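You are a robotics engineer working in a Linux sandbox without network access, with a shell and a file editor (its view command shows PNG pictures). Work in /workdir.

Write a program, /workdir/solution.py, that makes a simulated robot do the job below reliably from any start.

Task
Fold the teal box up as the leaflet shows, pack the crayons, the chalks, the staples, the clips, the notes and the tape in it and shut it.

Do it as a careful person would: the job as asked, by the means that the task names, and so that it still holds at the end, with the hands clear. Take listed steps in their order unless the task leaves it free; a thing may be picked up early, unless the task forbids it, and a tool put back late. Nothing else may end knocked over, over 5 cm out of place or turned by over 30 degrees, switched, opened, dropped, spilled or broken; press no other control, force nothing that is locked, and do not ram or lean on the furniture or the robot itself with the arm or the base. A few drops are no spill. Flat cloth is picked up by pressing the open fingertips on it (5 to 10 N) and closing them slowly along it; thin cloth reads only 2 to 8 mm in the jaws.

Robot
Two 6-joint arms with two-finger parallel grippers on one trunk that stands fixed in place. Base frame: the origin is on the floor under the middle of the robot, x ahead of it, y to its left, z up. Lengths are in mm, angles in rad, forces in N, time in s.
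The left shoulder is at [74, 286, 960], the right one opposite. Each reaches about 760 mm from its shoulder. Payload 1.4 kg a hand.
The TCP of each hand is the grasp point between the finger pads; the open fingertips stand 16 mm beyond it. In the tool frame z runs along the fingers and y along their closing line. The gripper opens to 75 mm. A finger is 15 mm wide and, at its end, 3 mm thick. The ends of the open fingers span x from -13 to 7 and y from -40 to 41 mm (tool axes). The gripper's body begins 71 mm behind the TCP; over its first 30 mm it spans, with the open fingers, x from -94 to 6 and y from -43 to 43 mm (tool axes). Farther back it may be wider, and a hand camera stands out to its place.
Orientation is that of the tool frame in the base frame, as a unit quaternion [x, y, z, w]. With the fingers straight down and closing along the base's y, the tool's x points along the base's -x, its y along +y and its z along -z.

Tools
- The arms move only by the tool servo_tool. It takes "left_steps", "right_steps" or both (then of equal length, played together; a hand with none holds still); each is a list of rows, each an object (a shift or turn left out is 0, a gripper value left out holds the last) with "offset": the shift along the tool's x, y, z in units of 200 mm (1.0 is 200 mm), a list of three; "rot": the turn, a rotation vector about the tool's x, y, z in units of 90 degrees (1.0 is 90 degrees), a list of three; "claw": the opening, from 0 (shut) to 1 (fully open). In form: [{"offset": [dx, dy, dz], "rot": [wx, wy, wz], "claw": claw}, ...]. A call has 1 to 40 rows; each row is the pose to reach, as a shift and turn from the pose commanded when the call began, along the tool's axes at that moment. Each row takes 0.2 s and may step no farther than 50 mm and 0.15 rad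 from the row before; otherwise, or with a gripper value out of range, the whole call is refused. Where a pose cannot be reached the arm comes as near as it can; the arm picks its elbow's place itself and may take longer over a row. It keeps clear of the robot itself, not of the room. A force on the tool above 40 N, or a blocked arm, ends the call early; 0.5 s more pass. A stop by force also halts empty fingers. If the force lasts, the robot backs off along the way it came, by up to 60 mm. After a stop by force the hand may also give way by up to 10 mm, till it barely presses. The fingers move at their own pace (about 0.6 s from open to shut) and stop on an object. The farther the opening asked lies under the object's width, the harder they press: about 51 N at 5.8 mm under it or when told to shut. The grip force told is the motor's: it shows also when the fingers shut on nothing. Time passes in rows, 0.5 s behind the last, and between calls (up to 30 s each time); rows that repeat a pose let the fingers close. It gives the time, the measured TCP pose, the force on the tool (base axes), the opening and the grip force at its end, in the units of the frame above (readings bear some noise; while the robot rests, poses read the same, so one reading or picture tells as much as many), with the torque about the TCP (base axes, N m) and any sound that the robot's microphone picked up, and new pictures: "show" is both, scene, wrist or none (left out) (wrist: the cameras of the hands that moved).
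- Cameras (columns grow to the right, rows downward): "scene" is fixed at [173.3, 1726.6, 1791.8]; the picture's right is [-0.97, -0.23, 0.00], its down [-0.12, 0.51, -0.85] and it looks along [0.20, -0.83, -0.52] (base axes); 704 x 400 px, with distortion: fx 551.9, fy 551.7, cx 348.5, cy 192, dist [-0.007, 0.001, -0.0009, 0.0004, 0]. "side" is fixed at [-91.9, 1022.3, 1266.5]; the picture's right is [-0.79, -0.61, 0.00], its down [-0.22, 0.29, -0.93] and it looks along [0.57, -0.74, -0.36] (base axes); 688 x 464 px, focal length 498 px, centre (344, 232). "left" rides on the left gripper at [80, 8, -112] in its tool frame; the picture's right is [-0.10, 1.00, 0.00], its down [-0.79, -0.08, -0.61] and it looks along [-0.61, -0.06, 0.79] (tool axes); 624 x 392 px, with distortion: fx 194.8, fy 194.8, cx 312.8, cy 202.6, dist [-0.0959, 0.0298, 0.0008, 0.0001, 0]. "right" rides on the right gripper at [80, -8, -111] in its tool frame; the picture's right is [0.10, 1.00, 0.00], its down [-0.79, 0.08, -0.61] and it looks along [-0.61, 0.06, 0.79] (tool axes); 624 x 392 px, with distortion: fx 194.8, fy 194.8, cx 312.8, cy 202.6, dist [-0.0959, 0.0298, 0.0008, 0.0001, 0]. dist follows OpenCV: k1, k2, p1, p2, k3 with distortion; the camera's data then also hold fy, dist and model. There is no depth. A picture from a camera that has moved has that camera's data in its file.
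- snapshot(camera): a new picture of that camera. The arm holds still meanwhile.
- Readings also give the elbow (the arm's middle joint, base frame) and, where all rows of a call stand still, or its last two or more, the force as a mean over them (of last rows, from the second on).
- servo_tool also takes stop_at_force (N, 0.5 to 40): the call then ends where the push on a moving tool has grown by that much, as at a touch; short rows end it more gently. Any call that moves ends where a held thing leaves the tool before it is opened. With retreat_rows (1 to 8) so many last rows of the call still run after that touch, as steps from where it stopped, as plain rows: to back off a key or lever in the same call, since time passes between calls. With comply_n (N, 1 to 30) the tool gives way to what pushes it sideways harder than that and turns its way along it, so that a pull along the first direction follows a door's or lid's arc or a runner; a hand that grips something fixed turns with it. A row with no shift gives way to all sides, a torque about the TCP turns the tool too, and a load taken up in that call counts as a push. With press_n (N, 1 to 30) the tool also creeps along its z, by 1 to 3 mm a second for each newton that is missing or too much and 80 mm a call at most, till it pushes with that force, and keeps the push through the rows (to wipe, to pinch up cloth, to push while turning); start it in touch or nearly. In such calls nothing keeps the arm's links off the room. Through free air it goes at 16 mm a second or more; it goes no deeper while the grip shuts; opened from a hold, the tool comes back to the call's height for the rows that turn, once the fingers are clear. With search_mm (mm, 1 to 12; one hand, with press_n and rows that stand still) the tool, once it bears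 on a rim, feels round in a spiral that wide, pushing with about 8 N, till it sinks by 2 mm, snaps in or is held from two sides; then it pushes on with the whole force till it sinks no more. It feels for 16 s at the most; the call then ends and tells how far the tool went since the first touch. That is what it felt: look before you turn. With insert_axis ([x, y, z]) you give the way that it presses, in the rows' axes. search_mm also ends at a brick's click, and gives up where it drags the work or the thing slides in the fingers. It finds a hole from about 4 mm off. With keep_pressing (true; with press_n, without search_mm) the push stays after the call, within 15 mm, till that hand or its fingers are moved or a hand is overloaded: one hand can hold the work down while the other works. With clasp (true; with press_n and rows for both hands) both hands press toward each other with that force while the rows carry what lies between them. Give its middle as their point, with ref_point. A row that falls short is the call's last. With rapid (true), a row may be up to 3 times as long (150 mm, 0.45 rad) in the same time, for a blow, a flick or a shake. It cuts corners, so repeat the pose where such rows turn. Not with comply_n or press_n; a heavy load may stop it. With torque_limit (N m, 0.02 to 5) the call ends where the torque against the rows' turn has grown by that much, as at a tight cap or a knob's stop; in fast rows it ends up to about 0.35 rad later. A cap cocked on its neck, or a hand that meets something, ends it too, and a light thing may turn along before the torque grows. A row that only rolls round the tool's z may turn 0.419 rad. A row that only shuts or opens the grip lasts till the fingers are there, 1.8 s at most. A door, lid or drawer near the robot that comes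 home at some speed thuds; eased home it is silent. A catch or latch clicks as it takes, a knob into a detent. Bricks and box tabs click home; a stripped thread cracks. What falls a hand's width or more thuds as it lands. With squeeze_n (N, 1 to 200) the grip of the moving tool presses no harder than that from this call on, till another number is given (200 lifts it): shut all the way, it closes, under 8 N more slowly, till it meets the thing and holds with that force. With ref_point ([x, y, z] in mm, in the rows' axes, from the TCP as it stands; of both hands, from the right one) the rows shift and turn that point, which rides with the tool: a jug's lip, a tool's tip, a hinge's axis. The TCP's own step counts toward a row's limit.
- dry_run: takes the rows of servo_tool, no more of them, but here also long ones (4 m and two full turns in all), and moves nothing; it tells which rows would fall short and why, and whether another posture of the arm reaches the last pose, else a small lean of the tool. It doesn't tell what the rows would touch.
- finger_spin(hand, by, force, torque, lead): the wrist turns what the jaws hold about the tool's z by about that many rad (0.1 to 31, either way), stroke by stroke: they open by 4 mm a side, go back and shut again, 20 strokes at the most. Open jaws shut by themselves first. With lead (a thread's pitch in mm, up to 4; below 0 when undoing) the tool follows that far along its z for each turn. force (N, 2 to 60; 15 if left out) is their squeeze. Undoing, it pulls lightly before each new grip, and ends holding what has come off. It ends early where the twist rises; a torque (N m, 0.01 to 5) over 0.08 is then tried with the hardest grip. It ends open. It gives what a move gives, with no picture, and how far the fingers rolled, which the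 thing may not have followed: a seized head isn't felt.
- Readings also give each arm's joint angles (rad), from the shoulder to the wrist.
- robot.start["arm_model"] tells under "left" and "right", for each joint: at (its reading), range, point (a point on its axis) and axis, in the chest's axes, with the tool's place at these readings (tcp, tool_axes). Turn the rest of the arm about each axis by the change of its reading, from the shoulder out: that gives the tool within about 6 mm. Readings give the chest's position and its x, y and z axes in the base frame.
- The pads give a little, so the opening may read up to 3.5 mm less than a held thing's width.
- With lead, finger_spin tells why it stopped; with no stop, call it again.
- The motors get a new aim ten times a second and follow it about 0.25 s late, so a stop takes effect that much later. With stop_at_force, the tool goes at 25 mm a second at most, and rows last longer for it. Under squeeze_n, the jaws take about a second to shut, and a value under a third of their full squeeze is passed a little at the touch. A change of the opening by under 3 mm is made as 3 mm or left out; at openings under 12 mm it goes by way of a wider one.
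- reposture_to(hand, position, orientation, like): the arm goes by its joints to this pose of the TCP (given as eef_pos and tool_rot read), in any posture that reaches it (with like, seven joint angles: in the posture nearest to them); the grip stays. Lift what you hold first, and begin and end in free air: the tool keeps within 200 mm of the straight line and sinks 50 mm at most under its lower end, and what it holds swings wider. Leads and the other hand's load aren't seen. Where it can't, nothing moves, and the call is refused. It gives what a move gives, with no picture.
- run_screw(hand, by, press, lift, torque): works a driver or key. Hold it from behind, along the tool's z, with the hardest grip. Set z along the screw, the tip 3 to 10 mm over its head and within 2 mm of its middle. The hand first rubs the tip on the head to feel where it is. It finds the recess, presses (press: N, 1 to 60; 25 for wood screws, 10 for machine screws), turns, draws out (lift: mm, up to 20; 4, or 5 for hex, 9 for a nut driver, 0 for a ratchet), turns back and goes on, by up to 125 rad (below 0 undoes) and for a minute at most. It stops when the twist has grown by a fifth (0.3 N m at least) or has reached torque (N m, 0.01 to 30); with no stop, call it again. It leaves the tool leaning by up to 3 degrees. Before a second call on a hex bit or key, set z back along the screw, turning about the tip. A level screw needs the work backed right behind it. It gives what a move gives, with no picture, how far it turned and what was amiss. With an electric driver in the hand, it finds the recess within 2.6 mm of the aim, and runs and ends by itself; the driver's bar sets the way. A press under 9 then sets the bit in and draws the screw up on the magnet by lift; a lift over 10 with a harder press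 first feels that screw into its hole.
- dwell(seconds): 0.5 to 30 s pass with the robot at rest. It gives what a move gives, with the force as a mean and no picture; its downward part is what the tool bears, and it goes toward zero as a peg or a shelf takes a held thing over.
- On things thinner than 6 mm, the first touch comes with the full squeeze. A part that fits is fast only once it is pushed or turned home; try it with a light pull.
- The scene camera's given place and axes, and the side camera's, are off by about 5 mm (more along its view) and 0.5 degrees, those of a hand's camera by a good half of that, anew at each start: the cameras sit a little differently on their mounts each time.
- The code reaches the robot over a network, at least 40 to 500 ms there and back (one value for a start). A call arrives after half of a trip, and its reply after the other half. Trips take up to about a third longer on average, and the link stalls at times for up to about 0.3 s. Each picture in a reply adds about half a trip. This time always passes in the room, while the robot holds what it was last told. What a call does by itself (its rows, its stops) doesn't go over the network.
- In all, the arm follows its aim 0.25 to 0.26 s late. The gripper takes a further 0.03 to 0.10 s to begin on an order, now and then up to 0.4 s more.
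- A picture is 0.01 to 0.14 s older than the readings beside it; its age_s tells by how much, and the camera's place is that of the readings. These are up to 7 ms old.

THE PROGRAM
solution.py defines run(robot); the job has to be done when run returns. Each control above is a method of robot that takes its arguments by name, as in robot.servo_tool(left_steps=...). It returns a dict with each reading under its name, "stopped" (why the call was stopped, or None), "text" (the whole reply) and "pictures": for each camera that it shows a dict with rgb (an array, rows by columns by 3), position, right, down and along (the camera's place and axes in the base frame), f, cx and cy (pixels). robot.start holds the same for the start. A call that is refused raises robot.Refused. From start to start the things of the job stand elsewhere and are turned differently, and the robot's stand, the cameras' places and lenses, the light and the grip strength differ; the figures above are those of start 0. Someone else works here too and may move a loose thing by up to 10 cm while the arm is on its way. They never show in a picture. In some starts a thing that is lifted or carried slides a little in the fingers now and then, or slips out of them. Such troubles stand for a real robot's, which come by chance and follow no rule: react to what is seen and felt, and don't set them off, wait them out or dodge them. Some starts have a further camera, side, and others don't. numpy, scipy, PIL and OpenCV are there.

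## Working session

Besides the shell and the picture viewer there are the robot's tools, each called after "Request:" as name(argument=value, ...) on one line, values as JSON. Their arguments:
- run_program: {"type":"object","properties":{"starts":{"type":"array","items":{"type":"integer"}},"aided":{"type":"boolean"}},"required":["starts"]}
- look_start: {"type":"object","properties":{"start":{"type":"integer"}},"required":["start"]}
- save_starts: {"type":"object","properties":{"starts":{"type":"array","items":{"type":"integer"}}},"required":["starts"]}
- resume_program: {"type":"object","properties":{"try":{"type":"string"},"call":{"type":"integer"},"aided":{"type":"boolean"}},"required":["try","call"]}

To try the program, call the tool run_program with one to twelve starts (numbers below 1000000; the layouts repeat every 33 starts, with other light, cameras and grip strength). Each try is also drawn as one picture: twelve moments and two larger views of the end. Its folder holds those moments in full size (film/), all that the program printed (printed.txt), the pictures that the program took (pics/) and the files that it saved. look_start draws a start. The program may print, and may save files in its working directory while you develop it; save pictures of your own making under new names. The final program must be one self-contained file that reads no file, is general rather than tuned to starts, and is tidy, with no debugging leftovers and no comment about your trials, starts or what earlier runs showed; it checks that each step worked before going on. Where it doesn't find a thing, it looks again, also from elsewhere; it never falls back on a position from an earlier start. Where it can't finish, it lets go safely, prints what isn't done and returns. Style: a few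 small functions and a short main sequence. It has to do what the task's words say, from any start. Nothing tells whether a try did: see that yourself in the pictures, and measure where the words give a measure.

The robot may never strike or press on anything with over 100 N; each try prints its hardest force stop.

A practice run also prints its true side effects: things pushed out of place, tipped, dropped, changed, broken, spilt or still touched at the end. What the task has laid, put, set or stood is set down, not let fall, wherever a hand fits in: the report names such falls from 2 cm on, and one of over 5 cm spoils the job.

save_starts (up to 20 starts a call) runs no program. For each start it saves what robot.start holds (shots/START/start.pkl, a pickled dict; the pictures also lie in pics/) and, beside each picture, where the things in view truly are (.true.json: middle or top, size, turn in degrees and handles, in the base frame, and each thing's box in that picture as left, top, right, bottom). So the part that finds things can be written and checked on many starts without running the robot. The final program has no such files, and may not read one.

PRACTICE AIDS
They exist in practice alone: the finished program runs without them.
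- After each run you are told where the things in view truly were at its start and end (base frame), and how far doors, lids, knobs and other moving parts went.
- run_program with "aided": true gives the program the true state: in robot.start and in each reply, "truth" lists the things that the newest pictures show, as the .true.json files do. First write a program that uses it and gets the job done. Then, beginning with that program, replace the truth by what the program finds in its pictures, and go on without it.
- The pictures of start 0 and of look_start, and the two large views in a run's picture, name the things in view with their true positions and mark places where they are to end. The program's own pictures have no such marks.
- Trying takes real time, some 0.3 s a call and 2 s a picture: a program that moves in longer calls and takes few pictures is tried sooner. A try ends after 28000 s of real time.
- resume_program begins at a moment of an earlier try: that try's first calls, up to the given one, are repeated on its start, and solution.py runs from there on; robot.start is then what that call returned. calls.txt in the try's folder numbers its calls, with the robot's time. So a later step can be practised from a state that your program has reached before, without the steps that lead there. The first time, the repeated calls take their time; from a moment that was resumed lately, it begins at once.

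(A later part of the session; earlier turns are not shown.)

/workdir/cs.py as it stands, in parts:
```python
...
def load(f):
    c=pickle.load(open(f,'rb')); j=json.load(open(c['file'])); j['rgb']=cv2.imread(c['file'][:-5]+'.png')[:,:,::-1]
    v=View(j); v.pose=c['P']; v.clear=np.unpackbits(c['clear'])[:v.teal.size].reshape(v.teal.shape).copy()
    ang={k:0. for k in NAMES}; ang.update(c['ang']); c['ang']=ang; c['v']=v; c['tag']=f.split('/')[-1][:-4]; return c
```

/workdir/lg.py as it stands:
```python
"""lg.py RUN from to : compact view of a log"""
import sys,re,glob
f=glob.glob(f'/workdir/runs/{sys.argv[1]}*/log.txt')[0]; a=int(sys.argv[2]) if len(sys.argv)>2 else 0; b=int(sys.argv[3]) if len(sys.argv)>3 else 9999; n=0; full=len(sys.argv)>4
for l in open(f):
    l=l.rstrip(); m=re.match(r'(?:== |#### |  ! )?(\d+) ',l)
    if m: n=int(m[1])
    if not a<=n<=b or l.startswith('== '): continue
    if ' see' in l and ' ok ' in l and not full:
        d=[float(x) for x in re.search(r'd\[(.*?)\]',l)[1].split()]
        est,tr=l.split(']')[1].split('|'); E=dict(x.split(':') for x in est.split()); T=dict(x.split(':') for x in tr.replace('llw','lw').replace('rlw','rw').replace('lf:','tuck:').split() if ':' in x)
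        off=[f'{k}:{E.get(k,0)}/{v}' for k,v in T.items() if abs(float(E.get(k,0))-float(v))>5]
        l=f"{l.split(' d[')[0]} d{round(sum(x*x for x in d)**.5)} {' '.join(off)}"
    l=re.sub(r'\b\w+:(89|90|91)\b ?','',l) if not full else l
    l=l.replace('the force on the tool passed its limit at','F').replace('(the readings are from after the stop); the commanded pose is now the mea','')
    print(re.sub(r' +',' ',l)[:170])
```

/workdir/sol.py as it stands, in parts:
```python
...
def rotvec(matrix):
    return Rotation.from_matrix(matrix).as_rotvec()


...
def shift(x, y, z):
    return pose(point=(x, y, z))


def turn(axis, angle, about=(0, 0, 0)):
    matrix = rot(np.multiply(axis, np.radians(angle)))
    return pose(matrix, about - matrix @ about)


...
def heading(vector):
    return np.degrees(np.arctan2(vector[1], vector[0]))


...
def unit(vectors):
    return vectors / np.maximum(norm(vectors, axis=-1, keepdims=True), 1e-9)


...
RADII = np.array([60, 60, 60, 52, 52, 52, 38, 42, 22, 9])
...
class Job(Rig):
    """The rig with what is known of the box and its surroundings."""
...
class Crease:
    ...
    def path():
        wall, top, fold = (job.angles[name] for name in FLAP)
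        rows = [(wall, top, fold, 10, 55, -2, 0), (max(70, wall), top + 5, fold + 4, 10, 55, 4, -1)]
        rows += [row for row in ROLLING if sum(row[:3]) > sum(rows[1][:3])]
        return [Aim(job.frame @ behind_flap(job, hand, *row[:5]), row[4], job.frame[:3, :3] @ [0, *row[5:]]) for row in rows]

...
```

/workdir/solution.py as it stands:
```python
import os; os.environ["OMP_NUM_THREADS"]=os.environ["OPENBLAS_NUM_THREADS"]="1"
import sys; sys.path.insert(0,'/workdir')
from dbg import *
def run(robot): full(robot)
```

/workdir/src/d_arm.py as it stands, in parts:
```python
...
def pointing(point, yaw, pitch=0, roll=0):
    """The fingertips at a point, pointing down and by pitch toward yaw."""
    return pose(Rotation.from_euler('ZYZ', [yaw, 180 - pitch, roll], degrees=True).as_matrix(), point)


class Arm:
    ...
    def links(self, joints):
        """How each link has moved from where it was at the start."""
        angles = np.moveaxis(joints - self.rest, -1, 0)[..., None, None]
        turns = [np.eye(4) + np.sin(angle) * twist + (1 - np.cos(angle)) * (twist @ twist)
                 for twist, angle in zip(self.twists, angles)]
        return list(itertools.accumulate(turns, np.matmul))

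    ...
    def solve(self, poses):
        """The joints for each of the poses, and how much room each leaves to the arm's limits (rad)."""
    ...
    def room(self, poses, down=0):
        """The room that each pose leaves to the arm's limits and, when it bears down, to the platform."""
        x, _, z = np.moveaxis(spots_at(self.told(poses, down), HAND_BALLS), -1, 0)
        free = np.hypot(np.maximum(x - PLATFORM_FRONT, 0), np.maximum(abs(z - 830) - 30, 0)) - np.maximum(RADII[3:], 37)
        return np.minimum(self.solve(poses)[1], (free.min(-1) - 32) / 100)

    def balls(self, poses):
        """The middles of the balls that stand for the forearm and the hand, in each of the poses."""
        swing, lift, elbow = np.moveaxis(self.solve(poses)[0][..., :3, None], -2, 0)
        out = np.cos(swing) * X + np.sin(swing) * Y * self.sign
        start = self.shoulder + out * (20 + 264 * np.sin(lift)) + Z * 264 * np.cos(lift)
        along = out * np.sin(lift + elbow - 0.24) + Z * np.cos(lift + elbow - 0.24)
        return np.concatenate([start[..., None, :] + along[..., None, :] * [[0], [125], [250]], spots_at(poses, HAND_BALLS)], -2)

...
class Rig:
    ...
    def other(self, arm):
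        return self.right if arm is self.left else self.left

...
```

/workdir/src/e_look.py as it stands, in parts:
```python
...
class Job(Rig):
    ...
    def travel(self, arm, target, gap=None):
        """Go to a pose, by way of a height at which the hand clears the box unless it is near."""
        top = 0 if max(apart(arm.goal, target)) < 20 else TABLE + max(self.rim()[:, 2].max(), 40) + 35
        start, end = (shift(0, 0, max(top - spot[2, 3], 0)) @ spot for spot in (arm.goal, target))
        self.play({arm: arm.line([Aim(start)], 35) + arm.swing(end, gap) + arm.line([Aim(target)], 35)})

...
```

```bash
cd /workdir; for s in 3 5; do echo == $s; python3 lg.py 087_start$s 46 370 full | awk '/fold_front/{exit} {print}' | grep -v -E "evidence| see. ok|####" | cut -c1-125 | sed 's/ left choose way/ way/' | tr '\n' '~' | sed 's/~ left choose/ c/g; s/~ way/ w/g' | tr '~' '\n' | head -42; done
```

```text
== 3
 left choose 0 w -1 0
56 pry l [-121.6 -16.1 20.3] F [-5.4 -2.2 20.9] o 40.7 ls:53 box 466,230,741 -101 t0 c 0 w -1 0
72 fold 26 117 50 33 l [-90.6 -15. 14.3] F [-1.6 1. 22.6] o 28.4 ls:123 box 466,228,741 -100 t0 c 0 w -1 0
88 fold 36 132 50 28 l [-76.2 -15.8 11.3] F [-1.3 -1.7 22.5] o 22.7 ls:139 lfe:-10 lbe:-10 box 467,227,741 -100 t0
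91 flat l [-84. -15. 9.3] F [-4. -1.3 22.7] o 6.8 ls:147 lfe:-26 lbe:-26 box 467,227,741 -100 t0 c 0 w -1 0
108 fold 48 132 42 35 l [-66.8 -15.3 11.6] F [-0.7 -1.8 24.8] o 29.5 ls:141 lfe:-16 lbe:-16 box 467,225,741 -100 t0
111 flat l [-79.1 -15.7 8.2] F [ 0.8 -1.6 27.8] o 12.2 ls:150 lfe:-37 lbe:-37 box 467,225,741 -100 t0 c 0 w 1 0
130 pry l [120.2 -14.7 19.1] F [ 3.7 -1. 21.8] o 40.3 rs:53 box 466,216,741 -100 t0 c 0 w 1 0
146 fold 28 117 48 34 l [ 88.3 -14.8 12.9] F [ 1.4 -2.4 24.1] o 30.2 rs:119 ls:90 box 468,217,741 -100 t0 c 0 w 1 0
162 fold 37 132 50 29 l [ 75.6 -15.7 11.3] F [ 1.1 -3.6 22.8] o 23.0 rs:139 rfe:-9 rbe:-9 ls:89 box 469,219,741 -100 t0
165 flat l [ 82.7 -15.5 10. ] F [ 2.5 -1.5 22.5] o 5.8 rs:148 rfe:-28 rbe:-28 ls:89 box 469,219,741 -100 t0 c 0 w 1 0
182 fold 49 132 42 35 l [ 65.7 -16.2 11.7] F [ 1.8 -3.4 25.2] o 31.3 rs:140 rfe:-15 rbe:-15 ls:89 box 470,222,741 -100 t0
185 flat l [ 79.1 -15.5 9. ] F [-0. -0.3 26.9] o 13.3 rs:150 rfe:-34 rbe:-35 ls:89 box 470,222,741 -100 t0
== 5
 left choose 0 w -1 0
56 pry l [-120.4 -15.3 21.2] F [-4.4 -1.9 22.6] o 40.7 ls:53 box 465,222,741 -82 t0 c 0 w -1 0
72 fold 25 117 50 33 l [-90.7 -15.6 15.9] F [-2.6 -1.2 24.6] o 28.1 ls:122 box 465,222,741 -82 t0 c 0 w -1 0
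88 fold 35 132 50 28 l [-74.4 -14.8 12.6] F [-0.8 -1.1 22.4] o 23.2 ls:139 lfe:-9 lbe:-9 box 465,222,741 -82 t0
91 flat l [-87. -15.7 8.3] F [-4. -0.3 20.8] o 6.7 ls:145 lfe:-19 lbe:-19 box 465,222,741 -82 t0 c 1 w -1 0
108 fold 47 132 44 34 l [-66.5 -15.2 12. ] F [-1.7 -2.5 25. ] o 29.7 ls:139 lfe:-11 lbe:-11 box 466,217,741 -81 t0
111 flat l [-84.7 -17. 6.8] F [ 0. 0.7 26.4] o 11.5 ls:142 lfe:-16 lbe:-16 box 466,217,741 -81 t0 c 3 w -1 0
128 fold 48 132 42 35 l [-66. -15.6 11.4] F [-1.5 -0.7 24.2] o 30.1 ls:140 lfe:-12 lbe:-12 box 468,210,741 -81 t0
131 flat l [-84.2 -17.8 5.5] F [ 1.3 0.6 25.1] o 12.9 ls:144 lfe:-20 lbe:-20 box 467,210,741 -81 t0 c 4 w -1 0
148 fold 50 132 42 36 l [-64.5 -15.4 12.3] F [-3.5 -2.4 25.4] o 31.5 ls:137 lfe:-10 lbe:-10 box 469,202,741 -80 t0
151 flat l [-83.4 -17.5 5.7] F [ 0.9 1.1 27. ] o 14.5 ls:142 lfe:-16 lbe:-17 box 469,202,741 -80 t0 c 5 w -1 5
168 fold 49 132 42 35 l [-64.4 -11.2 12.3] F [-1.3 0.3 25.9] o 31.1 ls:137 lfe:-10 lbe:-10 box 470,196,741 -80 t0
171 flat l [-81.2 -13.3 7.4] F [ 0.8 2. 25.1] o 13.3 ls:143 lfe:-20 lbe:-20 box 470,196,741 -80 t0 c 6 w -1 5
188 fold 48 132 42 35 l [-65.1 -10.5 12.8] F [-1.3 -0.6 25.4] o 29.4 ls:138 lfe:-12 lbe:-12 box 471,191,741 -79 t0
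 ! 189 ['stopped in row 6 (left hand): the held thing left the tool; the commanded pose is now the measured one'] c 8 w -1 5
207 fold 49 132 42 35 l [-65.2 -10.4 12.9] F [-2.3 -0.6 24.3] o 31.1 ls:136 lfe:-12 lbe:-12 box 472,185,741 -79 t0
 ! 208 ['stopped in row 12 (left hand): the held thing left the tool; the commanded pose is now the measured one'] c 3 w 1 0
 ! 226 ['stopped in row 3 (left hand): F 40 N '] c 4 w 1 0
246 pry l [112.2 -21.3 2.2] F [ 3.6 1.6 11.6] o 0.0 rfe:1 rbe:1 box 468,208,742 -80 t0 c 0 w 1 0
264 pry l [105.7 -15.3 2.7] F [ 0.9 0.5 16.2] o 0.0 rs:3 rfe:1 rbe:1 ls:87 box 471,216,741 -80 t0 c 0 w 1 0
291 pry l [117.8 -15.7 18.5] F [ 4. -1. 19.5] o 40.0 rs:54 rfe:1 rbe:1 box 472,217,741 -81 t0 c 0 w 1 0
319 fold 26 117 50 33 l [ 88.8 -16.4 11.6] F [-0.3 -1. 21.6] o 28.5 rs:124 ls:87 box 472,217,741 -81 t0 c 0 w 1 0
335 fold 37 132 50 29 l [ 76.5 -16. 11.2] F [ 0. 0.3 21.5] o 25.3 rs:135 rfe:-2 rbe:-2 ls:87 box 473,217,741 -81 t0
338 flat l [ 81.7 -16.7 8.7] F [ 3.8 0.9 20.7] o 6.0 rs:146 rfe:-22 rbe:-22 ls:87 box 473,218,741 -81 t0 c 0 w 1 0
355 fold 47 132 44 34 l [ 69.5 -16.4 10.6] F [ 1.1 -0.2 21.9] o 30.1 rs:137 rfe:-8 rbe:-8 ls:87 box 474,221,741 -81 t0
358 flat l [ 76.3 -16.1 9.4] F [ 0.7 0.3 20.3] o 11.3 rs:148 rfe:-28 rbe:-29 ls:87 box 474,221,741 -81 t0Exception ignored on flushing sys.stdout:
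BrokenPipeError: [Errno 32] Broken pipe
```

```bash
cd /workdir; python3 lg.py 087_start2 322 395 | grep -v -E "evidence| see. ok .* d[0-9] ?$" | cut -c1-150 | head -24; echo == 8; python3 lg.py 087_start8 346 881 full | grep -v -E "evidence| see. ok|#### .* recover" | sed -E 's/ (fw|wt|iw|rs|ls|rfe|lfe|lbe|rbe):[0-9-]+//g' | cut -c1-125 | sed 's/ left choose way/ way/' | tr '\n' '~' | sed 's/~ left choose/ c/g; s/~ way/ w/g' | tr '~' '\n' | head -70
```

```text
#### 322 fold_back
#### 322 fold_ear left back ear
 left arrange 190 -> [ 338. 255. -105.] [12.]
 left choose 12
 right choose hold [ 55. -35. 3.1] [-0.5 -0.2 -0.9] hands 46 walls 10 room 0.46
341 ear 80 [-0.2 -0.1 -1. ] [-0.2 -1. 0.2] l [-79.8 33.8 21.6] F [-0.7 1.6 -1.2] o 0.0 lbe:149 iw:93 wt:86 box 343,259,741 -105 t0
#### 353 fold_ear right back ear
 left arrange 68 -> [363. 290. 15.] [10.]
 left choose 10
 right choose hold [-55. -35. 3.1] [ 0.3 0.3 -0.9] hands 16 walls 8 room 0.13
 ! 368 ['right hand out of reach, approached as far as the arm can: row 25 (row 25: the arm would meet the other arm; short by 29.0 mm and 0.07 rad)']
#### 368 recover
 left choose 10
388 seel ok 0.96/0.02 d7 rbe:-48/-41
 right choose hold [-55. -35. 3.1] [ 0.3 0.3 -0.9] hands 9 walls 8 room 0.12
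 ! 390 ['right hand out of reach, approached as far as the arm can: row 23 (row 23: the arm would meet the other arm; short by 5.0 mm and 0.017 rad)']
#### 390 recover
 ! 394 ['right hand out of reach, approached as far as the arm can: row 3 (row 3: the arm would meet the other arm; short by 9.0 mm and 0.017 rad)']
== 8
#### 346 fold_back
#### 346 fold_ear left back ear
 left arrange 1793 -> [397. 80. -90.] [149.] c 211
 right choose hold [ 55.1 -35. 3. ] [-0.5 0.1 -0.8] hands 53 walls 10 room 1.07
 ! 364 ['the left forearm leant on something, up to 5 N']
365 ear 60 [-0.1 -0.1 -1. ] [-0.5 -0.9 0.2] l [-84.5 30.1 22.4] F [-0.3 1.3 -0.4] o 0.0 box 407,79,741 -92 t0
#### 383 fold_ear right back ear
 left arrange 1028 -> [ 322. 150. -105.] [82.]
 right choose 87 c hold [-55. 10. 3.1] [ 0.3 0.2 -0.9] hands 12 walls 12 room 0.37
403 ear 60 [ 0.2 -0.2 -1. ] [-0.5 -0.9 0. ] r [86.1 32. 16.9] F [-4.2 3.6 0. ] o 0.0 box 329,148,741 -106 t0
#### 418 crease left wing
 left arrange 73 -> [ 222. 185. -105.] [0. 0. 0.] c 5 w -1 5
439 pry l [-111.7 190. 17.4] F [-3.4 0.5 22.8] o 32.8 llw:54 box 241,183,742 -106 t0 c 7 w -1 5
467 fold 35 117 34 33 l [-81.2 188.5 10.5] F [-2.3 -0.3 25.4] o 27.2 llw:122 box 241,183,742 -106 t0 c 5 w -1 5
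483 fold 42 132 40 34 l [-68.8 188.8 13. ] F [-1.5 0.7 24.6] o 30.4 llw:129 box 241,182,742 -106 t0
486 flat l [-66.2 184.7 2.9] F [ 0.6 2.9 25.6] o 12.0 llw:172 box 240,182,742 -106 t0
#### 495 crease right wing c 0 w 1 0
505 pry l [100.7 180.2 -0.5] F [ 2.3 -0.2 17.4] o 0.0 rlw:6 llw:103 box 241,182,742 -106 t0 c 0 w 1 0
535 pry l [112.5 181.2 11.5] F [ 6. 1.7 19.4] o 32.2 rlw:64 llw:103 box 241,185,742 -106 t0 c 0 w 1 0
563 fold 38 117 27 33 l [ 79.3 180.7 5.9] F [ 2.8 0.7 23.2] o 29.2 rlw:121 llw:103 box 240,188,742 -105 t0 c 0 w 1 0
579 fold 42 132 40 34 l [ 69.6 181.7 9.1] F [ 1.4 0.5 25.3] o 29.2 rlw:134 llw:103 box 242,190,742 -104 t0
582 flat l [ 67.2 181.3 2.3] F [-0.2 -0.5 24.9] o 12.0 rlw:172 llw:103 box 242,190,742 -104 t0
#### 591 crease tuck c 1 w -1 0
601 pry l [-14. 249.4 3.1] F [-0. 1.8 8. ] o 0.0 lf:2 llw:103 rlw:104 box 242,191,742 -104 t0
615 seel BAD 0.00/0.38 d[ 0. -0. 0.] rw:101 lw:104 | rlw:104 lf:2 llw:103 box 240,191,742 -104 t0 c 1 w -1 0
631 pry l [-13.6 250.6 2.1] F [-0.2 3.1 7.7] o 0.0 lf:4 llw:103 rlw:104 box 239,192,742 -104 t0
645 seel BAD 0.00/0.40 d[ 0. 0. -0.] tuck:4 rw:102 lw:104 | rlw:104 lf:4 llw:103 box 238,192,742 - c 0 w -1 0
661 pry l [-14.8 251. 3.1] F [0.6 2.5 7.8] o 0.0 lf:4 llw:103 rlw:103 box 236,193,742 -105 t0 c 0 w -1 0
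691 pry l [-14.4 251.8 2.4] F [1.8 3.3 7.6] o 0.0 lf:5 llw:103 rlw:103 box 231,195,742 -105 t0 c 0 w -1 0
712 pry l [-15.2 248.9 2.4] F [0.1 2.9 8.5] o 0.0 lf:4 llw:103 rlw:103 box 220,200,742 -105 t0 c 0 w -1 0
742 pry l [-12.2 259.9 16.8] F [ 0.3 -2.5 16.9] o 27.8 lf:63 llw:103 rlw:103 box 214,203,742 -106 t0 c 0 w -1 0
770 fold 35 117 32 32 l [-13.1 236.1 9.4] F [-0.7 4.6 10.1] o 27.6 lf:110 llw:103 rlw:103 box 211,204,742 -106 t0 c 0 w -1 0
786 fold 41 126 36 32 l [-13.6 227.6 11.5] F [ 0.2 -1.5 19.4] o 29.8 lf:122 llw:103 rlw:103 box 207,205,742 -106 t0
#### 794 raise_wall back wall
 left arrange 867 -> [247. 255. -15.] [28.] c 46
812 tip l [110.2 93. 45.7] F [ 1.4 -1.8 8.5] o 2.2 bw:20 rlw:103 box 279,338,776 -12 t25 c 39
828 tip l [103.5 75.6 53.3] F [-0.2 -4.6 7. ] o 2.0 bw:26 rlw:103 box 280,323,787 -12 t33 c 50
844 tip l [101.3 80.4 61. ] F [-2.1 -1. 9.6] o 2.0 bw:52 rlw:103 box 288,333,799 -11 t51
 left arrange 81 -> [322. 150. 15.] [58.] c 58
870 tip l [101.7 74.8 48.1] F [-2.2 -2. 8.8] o 2.0 rlw:103 bw:80 box 312,213,816 14 t80
875 seel BAD 0.78/0.06 d[0. 0. 0.] bw:34 tuck:63 rw:104 lw:104 | lf:66 llw:103 rlw:103 bw:34
#### 881 pack_all
#### 881 pack crayons
 left arrange 137 -> [322. 45. 0.] [ 0. 0. 0. 0. 4. 4. 19.]
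```

```bash
cd /workdir; python3 lg.py 087_start8 881 1100 | grep -v -E "evidence| see. ok .* d[0-9] ?$|locate" | sed -E 's/ (fw|wt|iw|rs|ls|rfe|lfe|lbe|rbe):[0-9-]+//g' | cut -c1-150 | head -70
```

```text
#### 881 pack_all
#### 881 pack crayons
 left arrange 137 -> [322. 45. 0.] [ 0. 0. 0. 0. 4. 4. 19.]
 right choose 0
898 touch [-3.2 0.2 -1.7] r [ 28.1 -305.5 6.9] F [-0.7 0.3 10.9] o 72.0 lf:66 llw:103 box 326,43,741 -1 t0
907 set [-1.3 -0.3 3.4] r [-61.3 -0.3 8.9] F [-1.4 -1.2 6.5] o 47.6 bw:34 box 326,43,741 -1 t0
#### 911 pack chalks
 right choose 0
917 touch [-3.2 -2.6 -1.2] r [ 23.9 -202.1 12.6] F [-0.3 -0.3 10.4] o 68.0 lf:66 box 326,43,741 -1 t0
 ! 920 ['heard: thud', 'stopped in row 6 (right hand): the held thing left the tool; the commanded pose is now the measured one']
#### 920 recover
 right choose 0
937 touch [-3.5 0.9 -1.9] r [ 16.7 -200.2 11.8] F [-1.6 -0.6 7.9] o 67.8 lf:66 box 326,43,741 -1 t0
946 set [-3.1 1.2 2.4] r [-3.1 1.2 7.9] F [-1.1 0.2 6.2] o 43.6 bw:34 box 326,43,741 -1 t0
#### 950 pack notes
 right choose 4
956 touch [-2.2 0.9 -1.5] r [ 201.6 -306.5 12.9] F [-2.8 -0.1 6.5] o 75.0 lf:66 llw:103 rlw:103 box 326,43,741 -1 t0
965 set [-2.5 -1. 2.6] r [57.5 0.4 9. ] F [1.6 0.5 6.8] o 49.6 bw:34 box 326,43,741 -1 t0
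#### 969 pack staples
 right choose 0
975 touch [-2.4 -0.4 -1.6] r [ 113.2 -312.9 10.5] F [-0.1 -0.2 7.3] o 58.0 lf:66 llw:103 box 326,43,741 -1 t0
984 set [ 0.2 -0.8 5.1] r [-59.8 -0.8 28.6] F [-0.9 -0.3 8.3] o 33.6 bw:34 box 326,43,741 -1 t0
#### 988 pack clips
 right choose 0
994 touch [-3. -2.6 -1.7] r [ 111.5 -201.3 11.5] F [ 0.1 -0.2 6.9] o 61.6 lf:66 box 326,43,741 -1 t0
1003 set [-2. 1.3 3.4] r [-2. 1.3 26.9] F [0.7 1.7 6.7] o 37.6 bw:34 box 326,43,741 -1 t0
#### 1007 pack tape
 right choose 4
1013 touch [-2.5 -0.1 -1.4] r [ 200.5 -197.7 11.5] F [-1.8 -1. 6.2] o 67.0 lf:66 llw:103 box 326,43,741 -1 t0
1022 set [-2.9 -0.7 1.5] r [57.1 0.7 25.8] F [0.3 0.4 6. ] o 43.2 bw:34 box 326,43,741 -1 t0
#### 1026 shut_lid
 left choose 22
#### 1027 lower_lid
 right choose hold [ 3.1 -70.6 27.6] [-0.3 0.9 -0.4] hands 91 walls 12 room 0.36
1038 iron [ 2.9 -3.2 4. ] l [ 2.9 30.4 68.2] F [ 0.2 3. 15.1] o 69.6 lid:66 lf:67 box 326,44,741 -1 t0
1042 tuck [-1. -2.4 10.1] r [ 2.1 -68.9 60.7] F [ -0.5 -13.6 2.9] o 48.2 lf:83 lid:76 bw:88 box 326,44,741 -1 t0
1044 tuck [-1. -0.8 17.4] r [ 2.1 -67.3 57. ] F [ -3.5 -15.2 6.2] o 48.8 lf:74 lid:80 bw:87 box 326,45,741 -1 t0
1046 tuck [2.4 1.2 8.5] r [ 5.5 -66.3 41.1] F [ -1. -10.1 2.1] o 48.6 lf:51 lid:84 box 326,46,741 0 t0
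1048 tuck [1.3 0. 4.3] r [ 4.4 -83.5 38. ] F [-2.6 1.1 1.9] o 48.0 lf:46 lid:84 box 326,46,741 0 t0
1051 home l [ 3.6 26.7 53.7] F [ 1.7 8.8 28.4] o 69.2 lid:88 lf:2 rlw:103 box 326,46,741 0 t0
1058 seer BAD 0.70/0.07 d[ 0. 0. -0.] bw:30 lid:78 tuck:66 rw:104 lw:104 | lf:25 lid:52 llw:103 rlw:103 box 326,46,741 0 t0
1061 seer ok 0.70/0.03 d10 tuck:65/25 lid:44/52
1064 seer BAD 0.68/0.09 d[-0. 0. 0.] bw:55 lid:45 tuck:64 rw:102 lw:103 | lf:25 llw:103 lid:52 box 326,46,741 0 t0
1067 seer BAD 0.68/0.07 d[-0. 0. 0.] bw:51 lid:51 tuck:64 rw:103 lw:104 | lf:25 llw:103 lid:52 box 326,46,741 0 t0
1070 seer BAD 0.63/0.09 d[-0. 0. 0.] bw:55 lid:46 tuck:64 rw:103 lw:103 | lf:25 llw:103 lid:52 box 326,46,741 0 t0
1073 seer BAD 0.62/0.09 d[-0. 0. 0.] bw:56 lid:45 tuck:64 rw:102 lw:103 | lf:25 llw:103 lid:52 box 326,46,741 0 t0
 left choose 21
#### 1074 lower_lid
 right choose hold [ 1.5 -70.6 28.6] [-0.2 0.9 -0.4] hands 92 walls 12 room 0.39
1077 seer ok 0.73/0.03 d8 tuck:65/25
1085 iron [ 3. -9.8 7.2] l [ 3. 23.8 71.5] F [-0.6 3.1 14.4] o 70.0 lid:73 lf:25 bw:88 box 326,46,741 0 t0
1089 tuck [-2.3 -0.4 -0.8] r [ -0.8 -66.9 50.8] F [ 0.1 -10.6 1.1] o 46.4 lf:24 lid:87 box 326,46,741 0 t0
1091 tuck [-0.4 0.3 -1.8] r [ 1.1 -66.2 38.9] F [ -2.3 -10.7 1. ] o 46.4 lf:24 lid:87 box 326,46,741 0 t0
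1093 tuck [1.8 1.1 0.6] r [ 3.3 -66.4 34.2] F [-1.6 -9.3 1.8] o 46.4 lf:23 lid:87 box 326,47,741 0 t0
1095 tuck [ 1.1 -0.5 -0.9] r [ 2.6 -84. 33.7] F [-1. 0.7 -1.7] o 46.0 lf:19 lid:87 box 326,47,741 0 t0
1098 home l [ 3.4 18.2 52. ] F [ 0.8 6. 26.9] o 69.8 lf:-22 rlw:103 box 326,47,741 0 t0
```

```bash
cd /workdir
cat > tc.py <<'EOF'
import sys,re,glob
keys=sys.argv[2].split(','); last=None; out=[]
for l in open(glob.glob(f'/workdir/runs/{sys.argv[1]}*/log.txt')[0]):
    if l.startswith('####'): 
        w=l.split(); out.append(f'[{w[1]} {w[2][:6]} {"".join(x[0] for x in w[3:])}]')
        if len(sys.argv)>3 and w[2]==sys.argv[3]: break
    if 'arrange' in l: out.append('carry')
    t=l.split('|')[-1] if ' see' in l else l
    T=dict(x.split(':') for x in t.split() if re.fullmatch(r'\w+:-?\d+',x)); last={**(last or {}),**{k:T[k] for k in keys if k in T}}
    s='/'.join(last.get(k,'-') for k in keys)
    if l[0].isdigit() and s not in out[-2:]: out.append(s)
print(*out)
EOF
for s in 0 1 2 3; do python3 tc.py 087_start$s ls,rs roll_flap; echo; done; cat dry2.py | head -60
```

```text
[0 get_be ] -/- [46 fold_s ] [46 crease ls] -/- 54/- 23/- 125/- 64/- [80 crease ls] carry 64/- 139/- 148/- 87/- 135/- 163/- 97/- [130 crease rs] 97/52 97/22 97/123 97/63 97/138 97/147 97/86 97/143 97/161 97/96 [204 fold_f ] [204 fold_e lfe] carry 97/96 97/95 82/95 83/95 [232 fold_e rfe] carry 83/95 88/95 88/89 88/88 [260 raise_ fw] carry 88/88 89/88 84/88 [286 lock_w ] [286 roll_f ]

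[0 get_be ] -/- [46 fold_s ] [46 crease rs] -/- -/52 -/22 -/122 -/66 [92 crease rs] [99 recove ] -/66 -/136 -/148 -/86 -/140 -/162 -/97 [149 crease ls] 53/97 22/97 [174 recove ] 124/97 65/97 137/97 148/97 87/97 138/97 162/97 97/97 [243 fold_f ] [243 fold_e lfe] carry 97/97 94/96 82/96 83/96 [271 fold_e rfe] carry 83/96 83/97 83/85 [293 recove ] [303 raise_ fw] 83/85 [310 recove ] [316 recove ] [321 fold_f ] [321 fold_e lfe] [321 fold_e rfe] [321 raise_ fw] [321 lock_w ] [321 roll_f ]

[0 get_be ] -/- [46 fold_s ] [46 crease ls] -/- 53/- 22/- 124/- 64/- [80 crease ls] 137/- 148/- 86/- 139/- 149/- 89/- [120 crease rs] 89/51 89/22 89/123 89/62 89/139 89/149 89/87 89/140 89/161 89/96 [203 fold_f ] [203 fold_e lfe] carry 89/96 80/96 [231 fold_e rfe] carry 80/96 81/96 81/89 [260 raise_ fw] carry 81/89 81/90 78/90 [286 lock_w ] [286 roll_f ]

[0 get_be ] -/- [46 fold_s ] [46 crease ls] -/- 53/- 24/- 123/- 64/- [80 crease ls] 139/- 147/- 87/- 141/- 150/- 90/- [120 crease rs] 90/53 90/24 90/119 89/63 89/139 89/148 89/87 89/140 89/150 89/89 [194 fold_f ] [194 fold_e lfe] carry 89/89 90/89 78/89 [222 fold_e rfe] carry 78/89 79/89 79/84 [250 raise_ fw] carry 79/84 79/85 78/85 [276 lock_w ] [276 roll_f ]

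from dbg import *
T,B,y,s,texts=pickle.load(open('dry_all.pkl','rb')); B=B[:,:10]
def clear(p,R=RADII):
    x0,z0,z1=p[:3]
    d=np.hypot(np.maximum(B[...,0]-x0,0),np.maximum(np.maximum(z0-B[...,2],B[...,2]-z1),0))-R
    return d
def loss(p):
    c=clear(p,RADII+p[3:13]).min(1); return np.logaddexp(0,np.where(y,c,-c)/4).sum()+.003*(p[3:]**2).sum()
for f in (lambda p:loss(np.r_[p,np.zeros(10)]),):
    r=minimize(f,[140,845,905],method='Nelder-Mead'); c=clear(r.x).min(1); print(r.x,r.fun,((c<0)!=y).sum(),np.sort(c[y])[::-1][:12],np.sort(c[~y])[:12])
r=minimize(loss,np.r_[r.x,np.zeros(10)],method='Powell'); D=clear(r.x,RADII+r.x[3:]); c=D.min(1); print(r.x,r.fun,((c<0)!=y).sum(),np.sort(c[y])[::-1][:12],np.sort(c[~y])[:12],np.bincount(D[y].argmin(1)))
for i in np.where(y)[0][np.argsort(-c[y])[:8]]: print(c[i].round(),s[i],T[i][:3,3],B[i,2],B[i,3],B[i,6],texts[i][60:140])
print()
pts=spots_at(T,np.vstack([BODY,CAMERA,[-90,0,-250]])); old=np.minimum(pts[...,0].min(1)+100,T[:,0,3])-260
print('old',[(m,((old>m)&y).sum(),((old<=m)&~y).sum()) for m in (0,8,20,30)])
R=RADII[3:]; H=B[:,3:]
for z0,z1 in ((800,900),(780,880),(820,900),(800,950),(800,860)):
  for extra in (0,15):
    d=(np.hypot(np.maximum(H[...,0]-140,0),np.maximum(np.maximum(z0-H[...,2],H[...,2]-z1),0))-R-extra*np.array([0,0,0,0,1,1,1])).min(1)
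    print(z0,z1,extra,[(m,int(((d>m)&y).sum()),int(((d<=m)&~y).sum())) for m in (0,10,20,30,40,50)])
for z0,z1 in ((800,900),(780,880),(820,900)):
    d=np.hypot(np.maximum(pts[...,0]-140,0),np.maximum(np.maximum(z0-pts[...,2],pts[...,2]-z1),0)).min(1)
    print('pts',z0,z1,[(m,int(((d>m)&y).sum()),int(((d<=m)&~y).sum())) for m in (10,20,30,40,50)])
```

```bash
cd /workdir; grep -h -B2 " ear [0-9]" runs/087_start*/log.txt | grep -E " ear [0-9]" | sed -E 's/ (fw|wt|iw):[0-9-]+//g; s/ +/ /g' | cut -c1-175; cat runs/087_start0/calls.txt | sed -n 222,228p | cut -c1-200
```

```text
223 ear 160 [-0.5 0.4 -0.8] [ 0.8 -0.2 -0.6] l [-83.6 -37.2 31. ] F [-1.7 0.1 -0.2] o 0.0 lfe:148 ls:82 rs:95 rbe:-41 box 341,303,741 -148 t0
251 ear 260 [ 0.2 0.1 -1. ] [0.2 1. 0.2] l [ 84.5 -32.9 22.6] F [-1.5 -2.8 -0.7] o 0.0 rfe:155 rs:89 ls:88 lbe:-45 lfe:78 box 413,273,741 138 t0
262 ear 180 [-0.5 0.4 -0.8] [ 0.9 0.1 -0.5] l [-81.5 -36.6 30.2] F [-1.7 -0.5 -1.5] o 0.0 lfe:147 rs:96 ls:82 rbe:-45 box 322,356,741 -135 t0
290 ear 280 [ 0.2 0.1 -1. ] [-0.2 1. 0.1] l [ 82.6 -36.7 25.1] F [ 1.4 -1.2 -0.5] o 0.0 rfe:142 lfe:78 rs:85 ls:83 box 318,324,741 -1 t0
222 ear 160 [-0.5 0.4 -0.8] [ 0.8 -0.2 -0.6] l [-80.5 -33.5 30.2] F [ 0.8 -1.2 1.1] o 0.0 lfe:144 ls:80 rs:96 rbe:-42 box 393,186,741 -120 t0
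251 ear 260 [ 0.2 0.1 -1. ] [0.2 1. 0.2] l [ 84.5 -32. 22.8] F [-0.5 -1.3 0.4] o 0.0 rfe:157 rs:89 ls:81 lbe:-16 lfe:75 box 419,259,741 136 t0
341 ear 80 [-0.2 -0.1 -1. ] [-0.2 -1. 0.2] l [-79.8 33.8 21.6] F [-0.7 1.6 -1.2] o 0.0 lbe:149 rfe:90 rs:91 ls:90 box 343,259,741 -105 t0
213 ear 180 [-0.5 0.4 -0.8] [ 0.9 0.1 -0.5] l [-82.5 -38.6 29.1] F [-1.7 -0.6 -0.3] o 0.0 lfe:144 ls:78 rs:89 rbe:-16 box 361,326,741 -149 t0
241 ear 260 [ 0.2 0.1 -1. ] [0.2 1. 0.2] l [ 84.9 -30.8 21.8] F [-0.5 -1.6 -1.6] o 0.0 rfe:153 rs:84 ls:79 lbe:-18 lfe:77 box 411,295,741 137 t0
386 ear 160 [-0.5 0.4 -0.8] [ 0.8 -0.2 -0.6] l [-80.1 -34. 31.2] F [-0. -2.2 1. ] o 0.0 lfe:144 rs:88 ls:78 rbe:-12 box 399,285,741 -106 t0
415 ear 20 [ 0.5 0.4 -0.8] [-0.8 -0.2 -0.6] r [ 80.8 -35.5 29.4] F [ 0.8 -2.3 0.5] o 0.0 rfe:146 rs:80 ls:78 lbe:-12 box 372,113,741 -46 t0
211 ear 160 [-0.5 0.4 -0.8] [ 0.8 -0.2 -0.6] l [-78.2 -38.9 26.9] F [-0.8 -2. 0.1] o 0.0 lfe:143 ls:85 rs:89 rbe:-22 box 426,110,741 -105 t0
246 ear 220 [ 0.1 0.1 -1. ] [0.8 0.6 0.1] r [ 83. -37.6 23.1] F [ 1.1 -1.7 0.5] o 0.0 rfe:142 ls:85 rs:84 lbe:-46 lfe:78 box 428,77,741 -91 t0
365 ear 60 [-0.1 -0.1 -1. ] [-0.5 -0.9 0.2] l [-84.5 30.1 22.4] F [-0.3 1.3 -0.4] o 0.0 lbe:156 rfe:90 ls:90 rs:90 box 407,79,741 -92 t0
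403 ear 60 [ 0.2 -0.2 -1. ] [-0.5 -0.9 0. ] r [86.1 32. 16.9] F [-4.2 3.6 0. ] o 0.0 rbe:153 ls:90 rs:90 lbe:83 lfe:90 box 329,148,741 -106 t0
222 506.9 s servo_tool
223 507.0 s snapshot
224 510.2 s servo_tool
225 513.0 s servo_tool
226 518.1 s servo_tool
227 521.6 s servo_tool
228 522.7 s dwell
```

```bash
cd /workdir
cat runs/086_start1/solution.py | head -40; python3 -c "
import pickle;t=pickle.load(open('dry_all.pkl','rb'))[4];print([x for x in t if 'short' in x][:2])"
```

```text
import sys; sys.path.insert(0,'/workdir')
from dbg import *
def run(robot):
    job=Job(robot); rng=np.random.default_rng(int(abs(robot.start['left_eef_pos'][0])*10)); out=[]
    for arm in job.arms: job.travel(arm,pointing(arm.shoulder+[300,60*np.sign(arm.shoulder[1]),-40],0))
    k=0
    while k<330:
        arm=job.arms[k%2]; s=np.sign(arm.shoulder[1])
        p=np.array([rng.uniform(190,430),s*rng.uniform(-200,420),rng.uniform(660,860)])
        T=pointing(p,rng.uniform(-180,180),rng.uniform(0,60),rng.uniform(-180,180))
        q,room=arm.solve(T[None])
        if room[0]<0.05 or arm.balls(T)[:,0].min()>260: continue
        q0=arm.nearest(arm.goal); rows=[]
        for part in (.34,.67,1):
            m=inv(arm.command)@arm.forward(q0+(q[0]-q0)*part)[0]@shift(0,0,-16)
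            if part<1: m=inv(arm.command)@shift(60,0,60)@arm.command@m
            rows.append({'offset':list(m[:3,3]/200),'rot':list(rotvec(m[:3,:3])/(np.pi/2))})
        try: r=robot.dry_run(**{arm.name+'_steps':rows})
        except robot.Refused as e: print('ref',e); k+=1; continue
        out.append((arm.name,T,q[0],r['text'])); k+=1
        if k<6: print(r['text'][:600])
    pickle.dump((out,job.arms),open('dry.pkl','wb'))
["right hand would fall short: row 3 (row 3: the arm would meet the robot's body; short by 4.0 mm and 0.0 rad; no clear posture reaches the last pose from here; it does with the tool turned by [-0.192, 0.157, -0.07] rad about the base axes)", "left hand would fall short: row 3 (row 3: the arm would meet the robot's body; short by 10.0 mm and 0.035 rad; no clear posture reaches the last pose from here; it does with the tool turned by [0.0, 0.175, 0.192] rad about the base axes)"]
```

```bash
cd /workdir; cp solution.py harness.py; cat > solution.py <<'EOF'
import os; os.environ["OMP_NUM_THREADS"]=os.environ["OPENBLAS_NUM_THREADS"]="1"
import sys; sys.path.insert(0,'/workdir')
from dbg import *
def run(robot):
    job=Job(robot); rng=np.random.default_rng(int(abs(robot.start['left_eef_pos'][0])*10)); out=[]; t0=time.time()
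    for arm in job.arms: job.travel(arm,pointing(arm.shoulder+[300,0,-60],0))
    k=0
    while k<130 and time.time()-t0<330:
        c=np.array([rng.uniform(280,480),rng.uniform(-50,330),0]); T={}
        for arm in job.arms:
            s=np.sign(arm.shoulder[1]); p=c+[rng.uniform(-110,110),s*rng.uniform(-20,120),rng.uniform(745,860)]
            T[arm]=pointing(p,heading(p-arm.shoulder),rng.uniform(-5,45))@turn(X,rng.normal(0,18))@turn(Z,rng.uniform(-115,115))
        mover=job.arms[k%2]; other=job.other(mover)
        if min(a.room(T[a][None])[0] for a in T)<0.1: continue
        a,b=mover.balls(T[mover]),other.balls(T[other]); D=norm(a[:,None]-b,axis=-1)-RADII[:,None]-RADII; i,j=np.unravel_index(D.argmin(),D.shape)
        if not -30<D.min()<70: continue
        u=unit((b[j]-a[i])*[1,1,0.3]); path=np.array([shift(*u*s)@T[mover] for s in D.min()+np.arange(-100,56,4)])
        if mover.room(path).min()<0.05: continue
        P={mover:path,other:np.repeat(T[other][None],len(path),0)}; rows={}
        for arm in job.arms:
            cmd=[arm.links(q)[-1]@arm.home@shift(0,0,-16) for q in arm.solve(P[arm])[0]]
            rows[arm.name+'_steps']=[{'offset':list(m[:3,3]/200),'rot':list(rotvec(m[:3,:3])/(np.pi/2))} for m in inv(arm.command)@np.array(cmd)]
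        try: r=robot.dry_run(**rows)
        except robot.Refused as e: print('ref',e); k+=1; continue
        out.append((mover.name,P[job.left],P[job.right],r['text'])); k+=1
        if k<3: print(r['text'][:700])
    pickle.dump((out,job.arms),open('dry.pkl','wb')); print(k,time.time()-t0)
EOF
```

```text
(no output)
```

Request:
run_program(starts=[1,2,8])

```text
start 1: the program ran to its end; ended at 38 s after 132 calls; force stops 0; side effects: none; picture: runs/088_start1/film.png
truly, at the start (base frame, mm): teal box middle [431.0, 255.0, 741.0], turned -61.0 degrees; crayons middle [422.0, -102.0, 761.0], turned 99.0 degrees; teal box inside top [432.0, 256.0, 743.0], turned -61.0 degrees; chalks middle [406.0, 7.0, 761.0], turned 99.0 degrees; staples middle [509.0, -88.0, 760.0], turned 99.0 degrees; clips middle [493.0, 20.0, 761.0], turned 99.0 degrees; notes middle [596.0, -75.0, 761.0], turned 99.0 degrees; tape middle [580.0, 34.0, 761.0], turned 99.0 degrees; yellow t-shirt middle [402.0, -696.0, 766.0], its own corners (two of the hem, then the upper outer ends) [[420.0, -704.0, 741.0], [386.0, -645.0, 741.0], [364.0, -609.0, 745.0], [468.0, -769.0, 741.0]], the middle of its top edge [402.0, -581.0, 741.0], 24% lying open; teal box inner wall middle [302.0, 183.0, 741.0], turned to 0.0 degrees (shut 90.0, open 0.0); teal box wall top middle [324.0, 195.0, 741.0], turned to -0.0 degrees (shut 90.0, open 0.0); teal box front wall middle [347.0, 208.0, 741.0], turned to -0.0 degrees (shut 90.0, open 0.0); teal box right front ear middle [408.0, 94.0, 741.0], turned to -0.0 degrees (shut 90.0, open 0.0); teal box left front ear middle [281.0, 319.0, 741.0], turned to -0.0 degrees (shut 90.0, open 0.0); teal box right side middle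 [494.0, 143.0, 741.0], turned to 0.0 degrees (shut 90.0, open 0.0); teal box left side middle [367.0, 368.0, 741.0], turned to 0.0 degrees (shut 90.0, open 0.0)
truly, at the end (base frame, mm): teal box middle [431.0, 255.0, 741.0], turned -61.0 degrees; crayons middle [422.0, -102.0, 761.0], turned 99.0 degrees; teal box inside top [432.0, 256.0, 743.0], turned -61.0 degrees; chalks middle [406.0, 7.0, 761.0], turned 99.0 degrees; staples middle [509.0, -88.0, 760.0], turned 99.0 degrees; clips middle [493.0, 20.0, 761.0], turned 99.0 degrees; notes middle [596.0, -75.0, 761.0], turned 99.0 degrees; tape middle [580.0, 34.0, 761.0], turned 99.0 degrees; teal box left side middle [367.0, 368.0, 741.0], turned to 0.0 degrees (shut 90.0, open 0.0); teal box left front ear middle [281.0, 319.0, 741.0], turned to -0.0 degrees (shut 90.0, open 0.0); teal box front wall middle [347.0, 208.0, 741.0], turned to -0.0 degrees (shut 90.0, open 0.0); teal box wall top middle [324.0, 195.0, 741.0], turned to -0.0 degrees (shut 90.0, open 0.0); teal box inner wall middle [302.0, 183.0, 741.0], turned to 0.0 degrees (shut 90.0, open 0.0); teal box left back ear middle [451.0, 415.0, 741.0], turned to 0.0 degrees (shut 90.0, open 0.0); teal box back wall middle [515.0, 303.0, 741.0], turned to -0.0 degrees (shut 90.0, open 0.0); teal box right side middle [494.0, 143.0, 741.0], turned to 0.0 degrees (shut 90.0, open 0.0)
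truly, parts that move: teal box inner wall turns from 90 (shut) to 0 (open) degrees: 0 at the start, 0 to 0 on the way, 0 at the end; teal box wall top turns from 90 (shut) to 0 (open) degrees: -0 at the start, -0 to -0 on the way, -0 at the end; teal box front wall turns from 90 (shut) to 0 (open) degrees: -0 at the start, -0 to -0 on the way, -0 at the end; teal box right front ear turns from 90 (shut) to 0 (open) degrees: -0 at the start, -0 to -0 on the way, -0 at the end; teal box left front ear turns from 90 (shut) to 0 (open) degrees: -0 at the start, -0 to -0 on the way, -0 at the end; teal box right side turns from 90 (shut) to 0 (open) degrees: 0 at the start, 0 to 0 on the way, 0 at the end; teal box left side turns from 90 (shut) to 0 (open) degrees: 0 at the start, 0 to 0 on the way, 0 at the end; teal box left back ear turns from 90 (shut) to 0 (open) degrees: 0 at the start, 0 to 0 on the way, 0 at the end
left hand would fall short: row 34, 35, 36, 37, 38, 39 (row 34: the arm would meet the other arm; short by 4.0 mm and 0.0 rad; another posture of the arm reaches the last pose)
right hand would fall short: row 38, 39 (row 38: the arm would meet the other arm; short by 6.0 mm and 0.0 rad; another posture of the arm reaches the last pose)
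130 75.91147589683533

start 2: the program ran to its end; ended at 21 s after 132 calls; force stops 0; side effects: none; picture: runs/088_start2/film.png
truly, at the start (base frame, mm): teal box middle [356.0, 116.0, 741.0], turned -103.0 degrees; crayons middle [449.0, -141.0, 761.0], turned 9.0 degrees; teal box inside top [357.0, 115.0, 743.0], turned -103.0 degrees; chalks middle [558.0, -123.0, 761.0], turned 9.0 degrees; staples middle [464.0, -228.0, 760.0], turned 9.0 degrees; clips middle [572.0, -210.0, 761.0], turned 9.0 degrees; notes middle [478.0, -315.0, 761.0], turned 10.0 degrees; tape middle [587.0, -297.0, 761.0], turned 10.0 degrees; teal box right front ear middle [230.0, 12.0, 741.0], turned to -0.0 degrees (shut 90.0, open 0.0); teal box right side middle [326.0, -10.0, 741.0], turned to 0.0 degrees (shut 90.0, open 0.0); teal box front wall middle [261.0, 137.0, 741.0], turned to -0.0 degrees (shut 90.0, open 0.0); teal box wall top middle [236.0, 143.0, 741.0], turned to -0.0 degrees (shut 90.0, open 0.0); teal box inner wall middle [211.0, 149.0, 741.0], turned to -0.0 degrees (shut 90.0, open 0.0); teal box right back ear middle [420.0, -32.0, 741.0], turned to 0.0 degrees (shut 90.0, open 0.0); teal box back wall middle [450.0, 94.0, 741.0], turned to -0.0 degrees (shut 90.0, open 0.0); teal box left front ear middle [288.0, 264.0, 741.0], turned to -0.0 degrees (shut 90.0, open 0.0)
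truly, at the end (base frame, mm): teal box middle [356.0, 116.0, 741.0], turned -103.0 degrees; crayons middle [449.0, -141.0, 761.0], turned 9.0 degrees; teal box inside top [357.0, 115.0, 743.0], turned -103.0 degrees; chalks middle [558.0, -123.0, 761.0], turned 9.0 degrees; staples middle [464.0, -228.0, 760.0], turned 9.0 degrees; clips middle [572.0, -210.0, 761.0], turned 9.0 degrees; notes middle [478.0, -315.0, 761.0], turned 10.0 degrees; tape middle [587.0, -297.0, 761.0], turned 10.0 degrees; teal box left side middle [385.0, 241.0, 741.0], turned to 0.0 degrees (shut 90.0, open 0.0); teal box left front ear middle [288.0, 264.0, 741.0], turned to -0.0 degrees (shut 90.0, open 0.0); teal box left back ear middle [478.0, 220.0, 741.0], turned to 0.0 degrees (shut 90.0, open 0.0); order board middle [518.0, -219.0, 746.0], turned 9.0 degrees; teal box front wall middle [261.0, 137.0, 741.0], turned to -0.0 degrees (shut 90.0, open 0.0); teal box wall top middle [236.0, 143.0, 741.0], turned to -0.0 degrees (shut 90.0, open 0.0); teal box inner wall middle [211.0, 149.0, 741.0], turned to -0.0 degrees (shut 90.0, open 0.0); teal box back wall middle [450.0, 94.0, 741.0], turned to -0.0 degrees (shut 90.0, open 0.0)
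truly, parts that move: teal box right front ear turns from 90 (shut) to 0 (open) degrees: -0 at the start, -0 to -0 on the way, -0 at the end; teal box right side turns from 90 (shut) to 0 (open) degrees: 0 at the start, 0 to 0 on the way, 0 at the end; teal box front wall turns from 90 (shut) to 0 (open) degrees: -0 at the start, -0 to -0 on the way, -0 at the end; teal box wall top turns from 90 (shut) to 0 (open) degrees: -0 at the start, -0 to -0 on the way, -0 at the end; teal box inner wall turns from 90 (shut) to 0 (open) degrees: -0 at the start, -0 to -0 on the way, -0 at the end; teal box right back ear turns from 90 (shut) to 0 (open) degrees: 0 at the start, 0 to 0 on the way, 0 at the end; teal box back wall turns from 90 (shut) to 0 (open) degrees: -0 at the start, -0 to -0 on the way, -0 at the end; teal box left front ear turns from 90 (shut) to 0 (open) degrees: -0 at the start, -0 to -0 on the way, -0 at the end
left hand would fall short: row 18, 19, 20, 21, 22, 23, 24, 25, 26, 27, 28, 29, 30, 31, 32, 33, 34, 35, 36, 37, 38, 39 (row 18: the arm would meet the other arm; short by 4.0 mm and 0.0 rad; another posture of the arm reaches the last pose)
right hand would fall short: row 31, 32, 33, 34, 35, 36, 37, 38, 39 (row 31: the arm would meet the other arm; short by 5.0 mm and 0.0 rad; another posture of the arm reaches the last pose)
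130 69.09271907806396

start 8: the program ran to its end; ended at 73 s after 132 calls; force stops 0; side effects: none; picture: runs/088_start8/film.png
truly, at the start (base frame, mm): teal box middle [283.0, 97.0, 741.0], turned -91.0 degrees; crayons middle [351.0, -266.0, 761.0], turned 90.0 degrees; teal box inside top [284.0, 97.0, 743.0], turned -91.0 degrees; chalks middle [351.0, -156.0, 761.0], turned 90.0 degrees; staples middle [439.0, -266.0, 760.0], turned 90.0 degrees; clips middle [439.0, -156.0, 761.0], turned 90.0 degrees; notes middle [527.0, -265.0, 761.0], turned 90.0 degrees; tape middle [527.0, -155.0, 761.0], turned 90.0 degrees; teal box right side middle [281.0, -32.0, 741.0], turned to 0.0 degrees (shut 90.0, open 0.0); teal box front wall middle [186.0, 99.0, 741.0], turned to -0.0 degrees (shut 90.0, open 0.0); teal box right front ear middle [182.0, -30.0, 741.0], turned to -0.0 degrees (shut 90.0, open 0.0); order board middle [439.0, -211.0, 746.0], turned 90.0 degrees; teal box back wall middle [379.0, 96.0, 741.0], turned to -0.0 degrees (shut 90.0, open 0.0); teal box right back ear middle [377.0, -33.0, 741.0], turned to 0.0 degrees (shut 90.0, open 0.0); teal box wall top middle [160.0, 99.0, 741.0], turned to -0.0 degrees (shut 90.0, open 0.0); teal box inner wall middle [135.0, 99.0, 741.0], turned to -0.0 degrees (shut 90.0, open 0.0)
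truly, at the end (base frame, mm): teal box middle [283.0, 97.0, 741.0], turned -91.0 degrees; crayons middle [351.0, -266.0, 761.0], turned 90.0 degrees; teal box inside top [284.0, 97.0, 743.0], turned -91.0 degrees; chalks middle [351.0, -156.0, 761.0], turned 90.0 degrees; staples middle [439.0, -266.0, 760.0], turned 90.0 degrees; clips middle [439.0, -156.0, 761.0], turned 90.0 degrees; notes middle [527.0, -265.0, 761.0], turned 90.0 degrees; tape middle [527.0, -155.0, 761.0], turned 90.0 degrees; teal box left back ear middle [381.0, 225.0, 741.0], turned to 0.0 degrees (shut 90.0, open 0.0); teal box left side middle [284.0, 227.0, 741.0], turned to 0.0 degrees (shut 90.0, open 0.0); order board middle [439.0, -211.0, 746.0], turned 90.0 degrees; teal box left lid wing middle [475.0, 214.0, 741.0], turned to 0.0 degrees (shut 90.0, open 0.0); teal box left front ear middle [185.0, 228.0, 741.0], turned to -0.0 degrees (shut 90.0, open 0.0); teal box back wall middle [379.0, 96.0, 741.0], turned to -0.0 degrees (shut 90.0, open 0.0); teal box lid middle [471.0, 95.0, 741.0], turned to -0.0 degrees (shut 90.0, open 0.0); leaflet middle [608.0, 462.0, 873.0], turned -89.0 degrees
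truly, parts that move: teal box right side turns from 90 (shut) to 0 (open) degrees: 0 at the start, 0 to 0 on the way, 0 at the end; teal box front wall turns from 90 (shut) to 0 (open) degrees: -0 at the start, -0 to -0 on the way, -0 at the end; teal box right front ear turns from 90 (shut) to 0 (open) degrees: -0 at the start, -0 to -0 on the way, -0 at the end; teal box back wall turns from 90 (shut) to 0 (open) degrees: -0 at the start, -0 to -0 on the way, -0 at the end; teal box right back ear turns from 90 (shut) to 0 (open) degrees: 0 at the start, 0 to 0 on the way, 0 at the end; teal box wall top turns from 90 (shut) to 0 (open) degrees: -0 at the start, -0 to -0 on the way, -0 at the end; teal box inner wall turns from 90 (shut) to 0 (open) degrees: -0 at the start, -0 to -0 on the way, -0 at the end; teal box left back ear turns from 90 (shut) to 0 (open) degrees: 0 at the start, 0 to 0 on the way, 0 at the end
left hand would fall short: row 34, 35, 36, 37, 38, 39 (row 34: the arm would meet the other arm; short by 6.0 mm and 0.0 rad; another posture of the arm reaches the last pose)
every row is in reach
130 100.70148849487305
```

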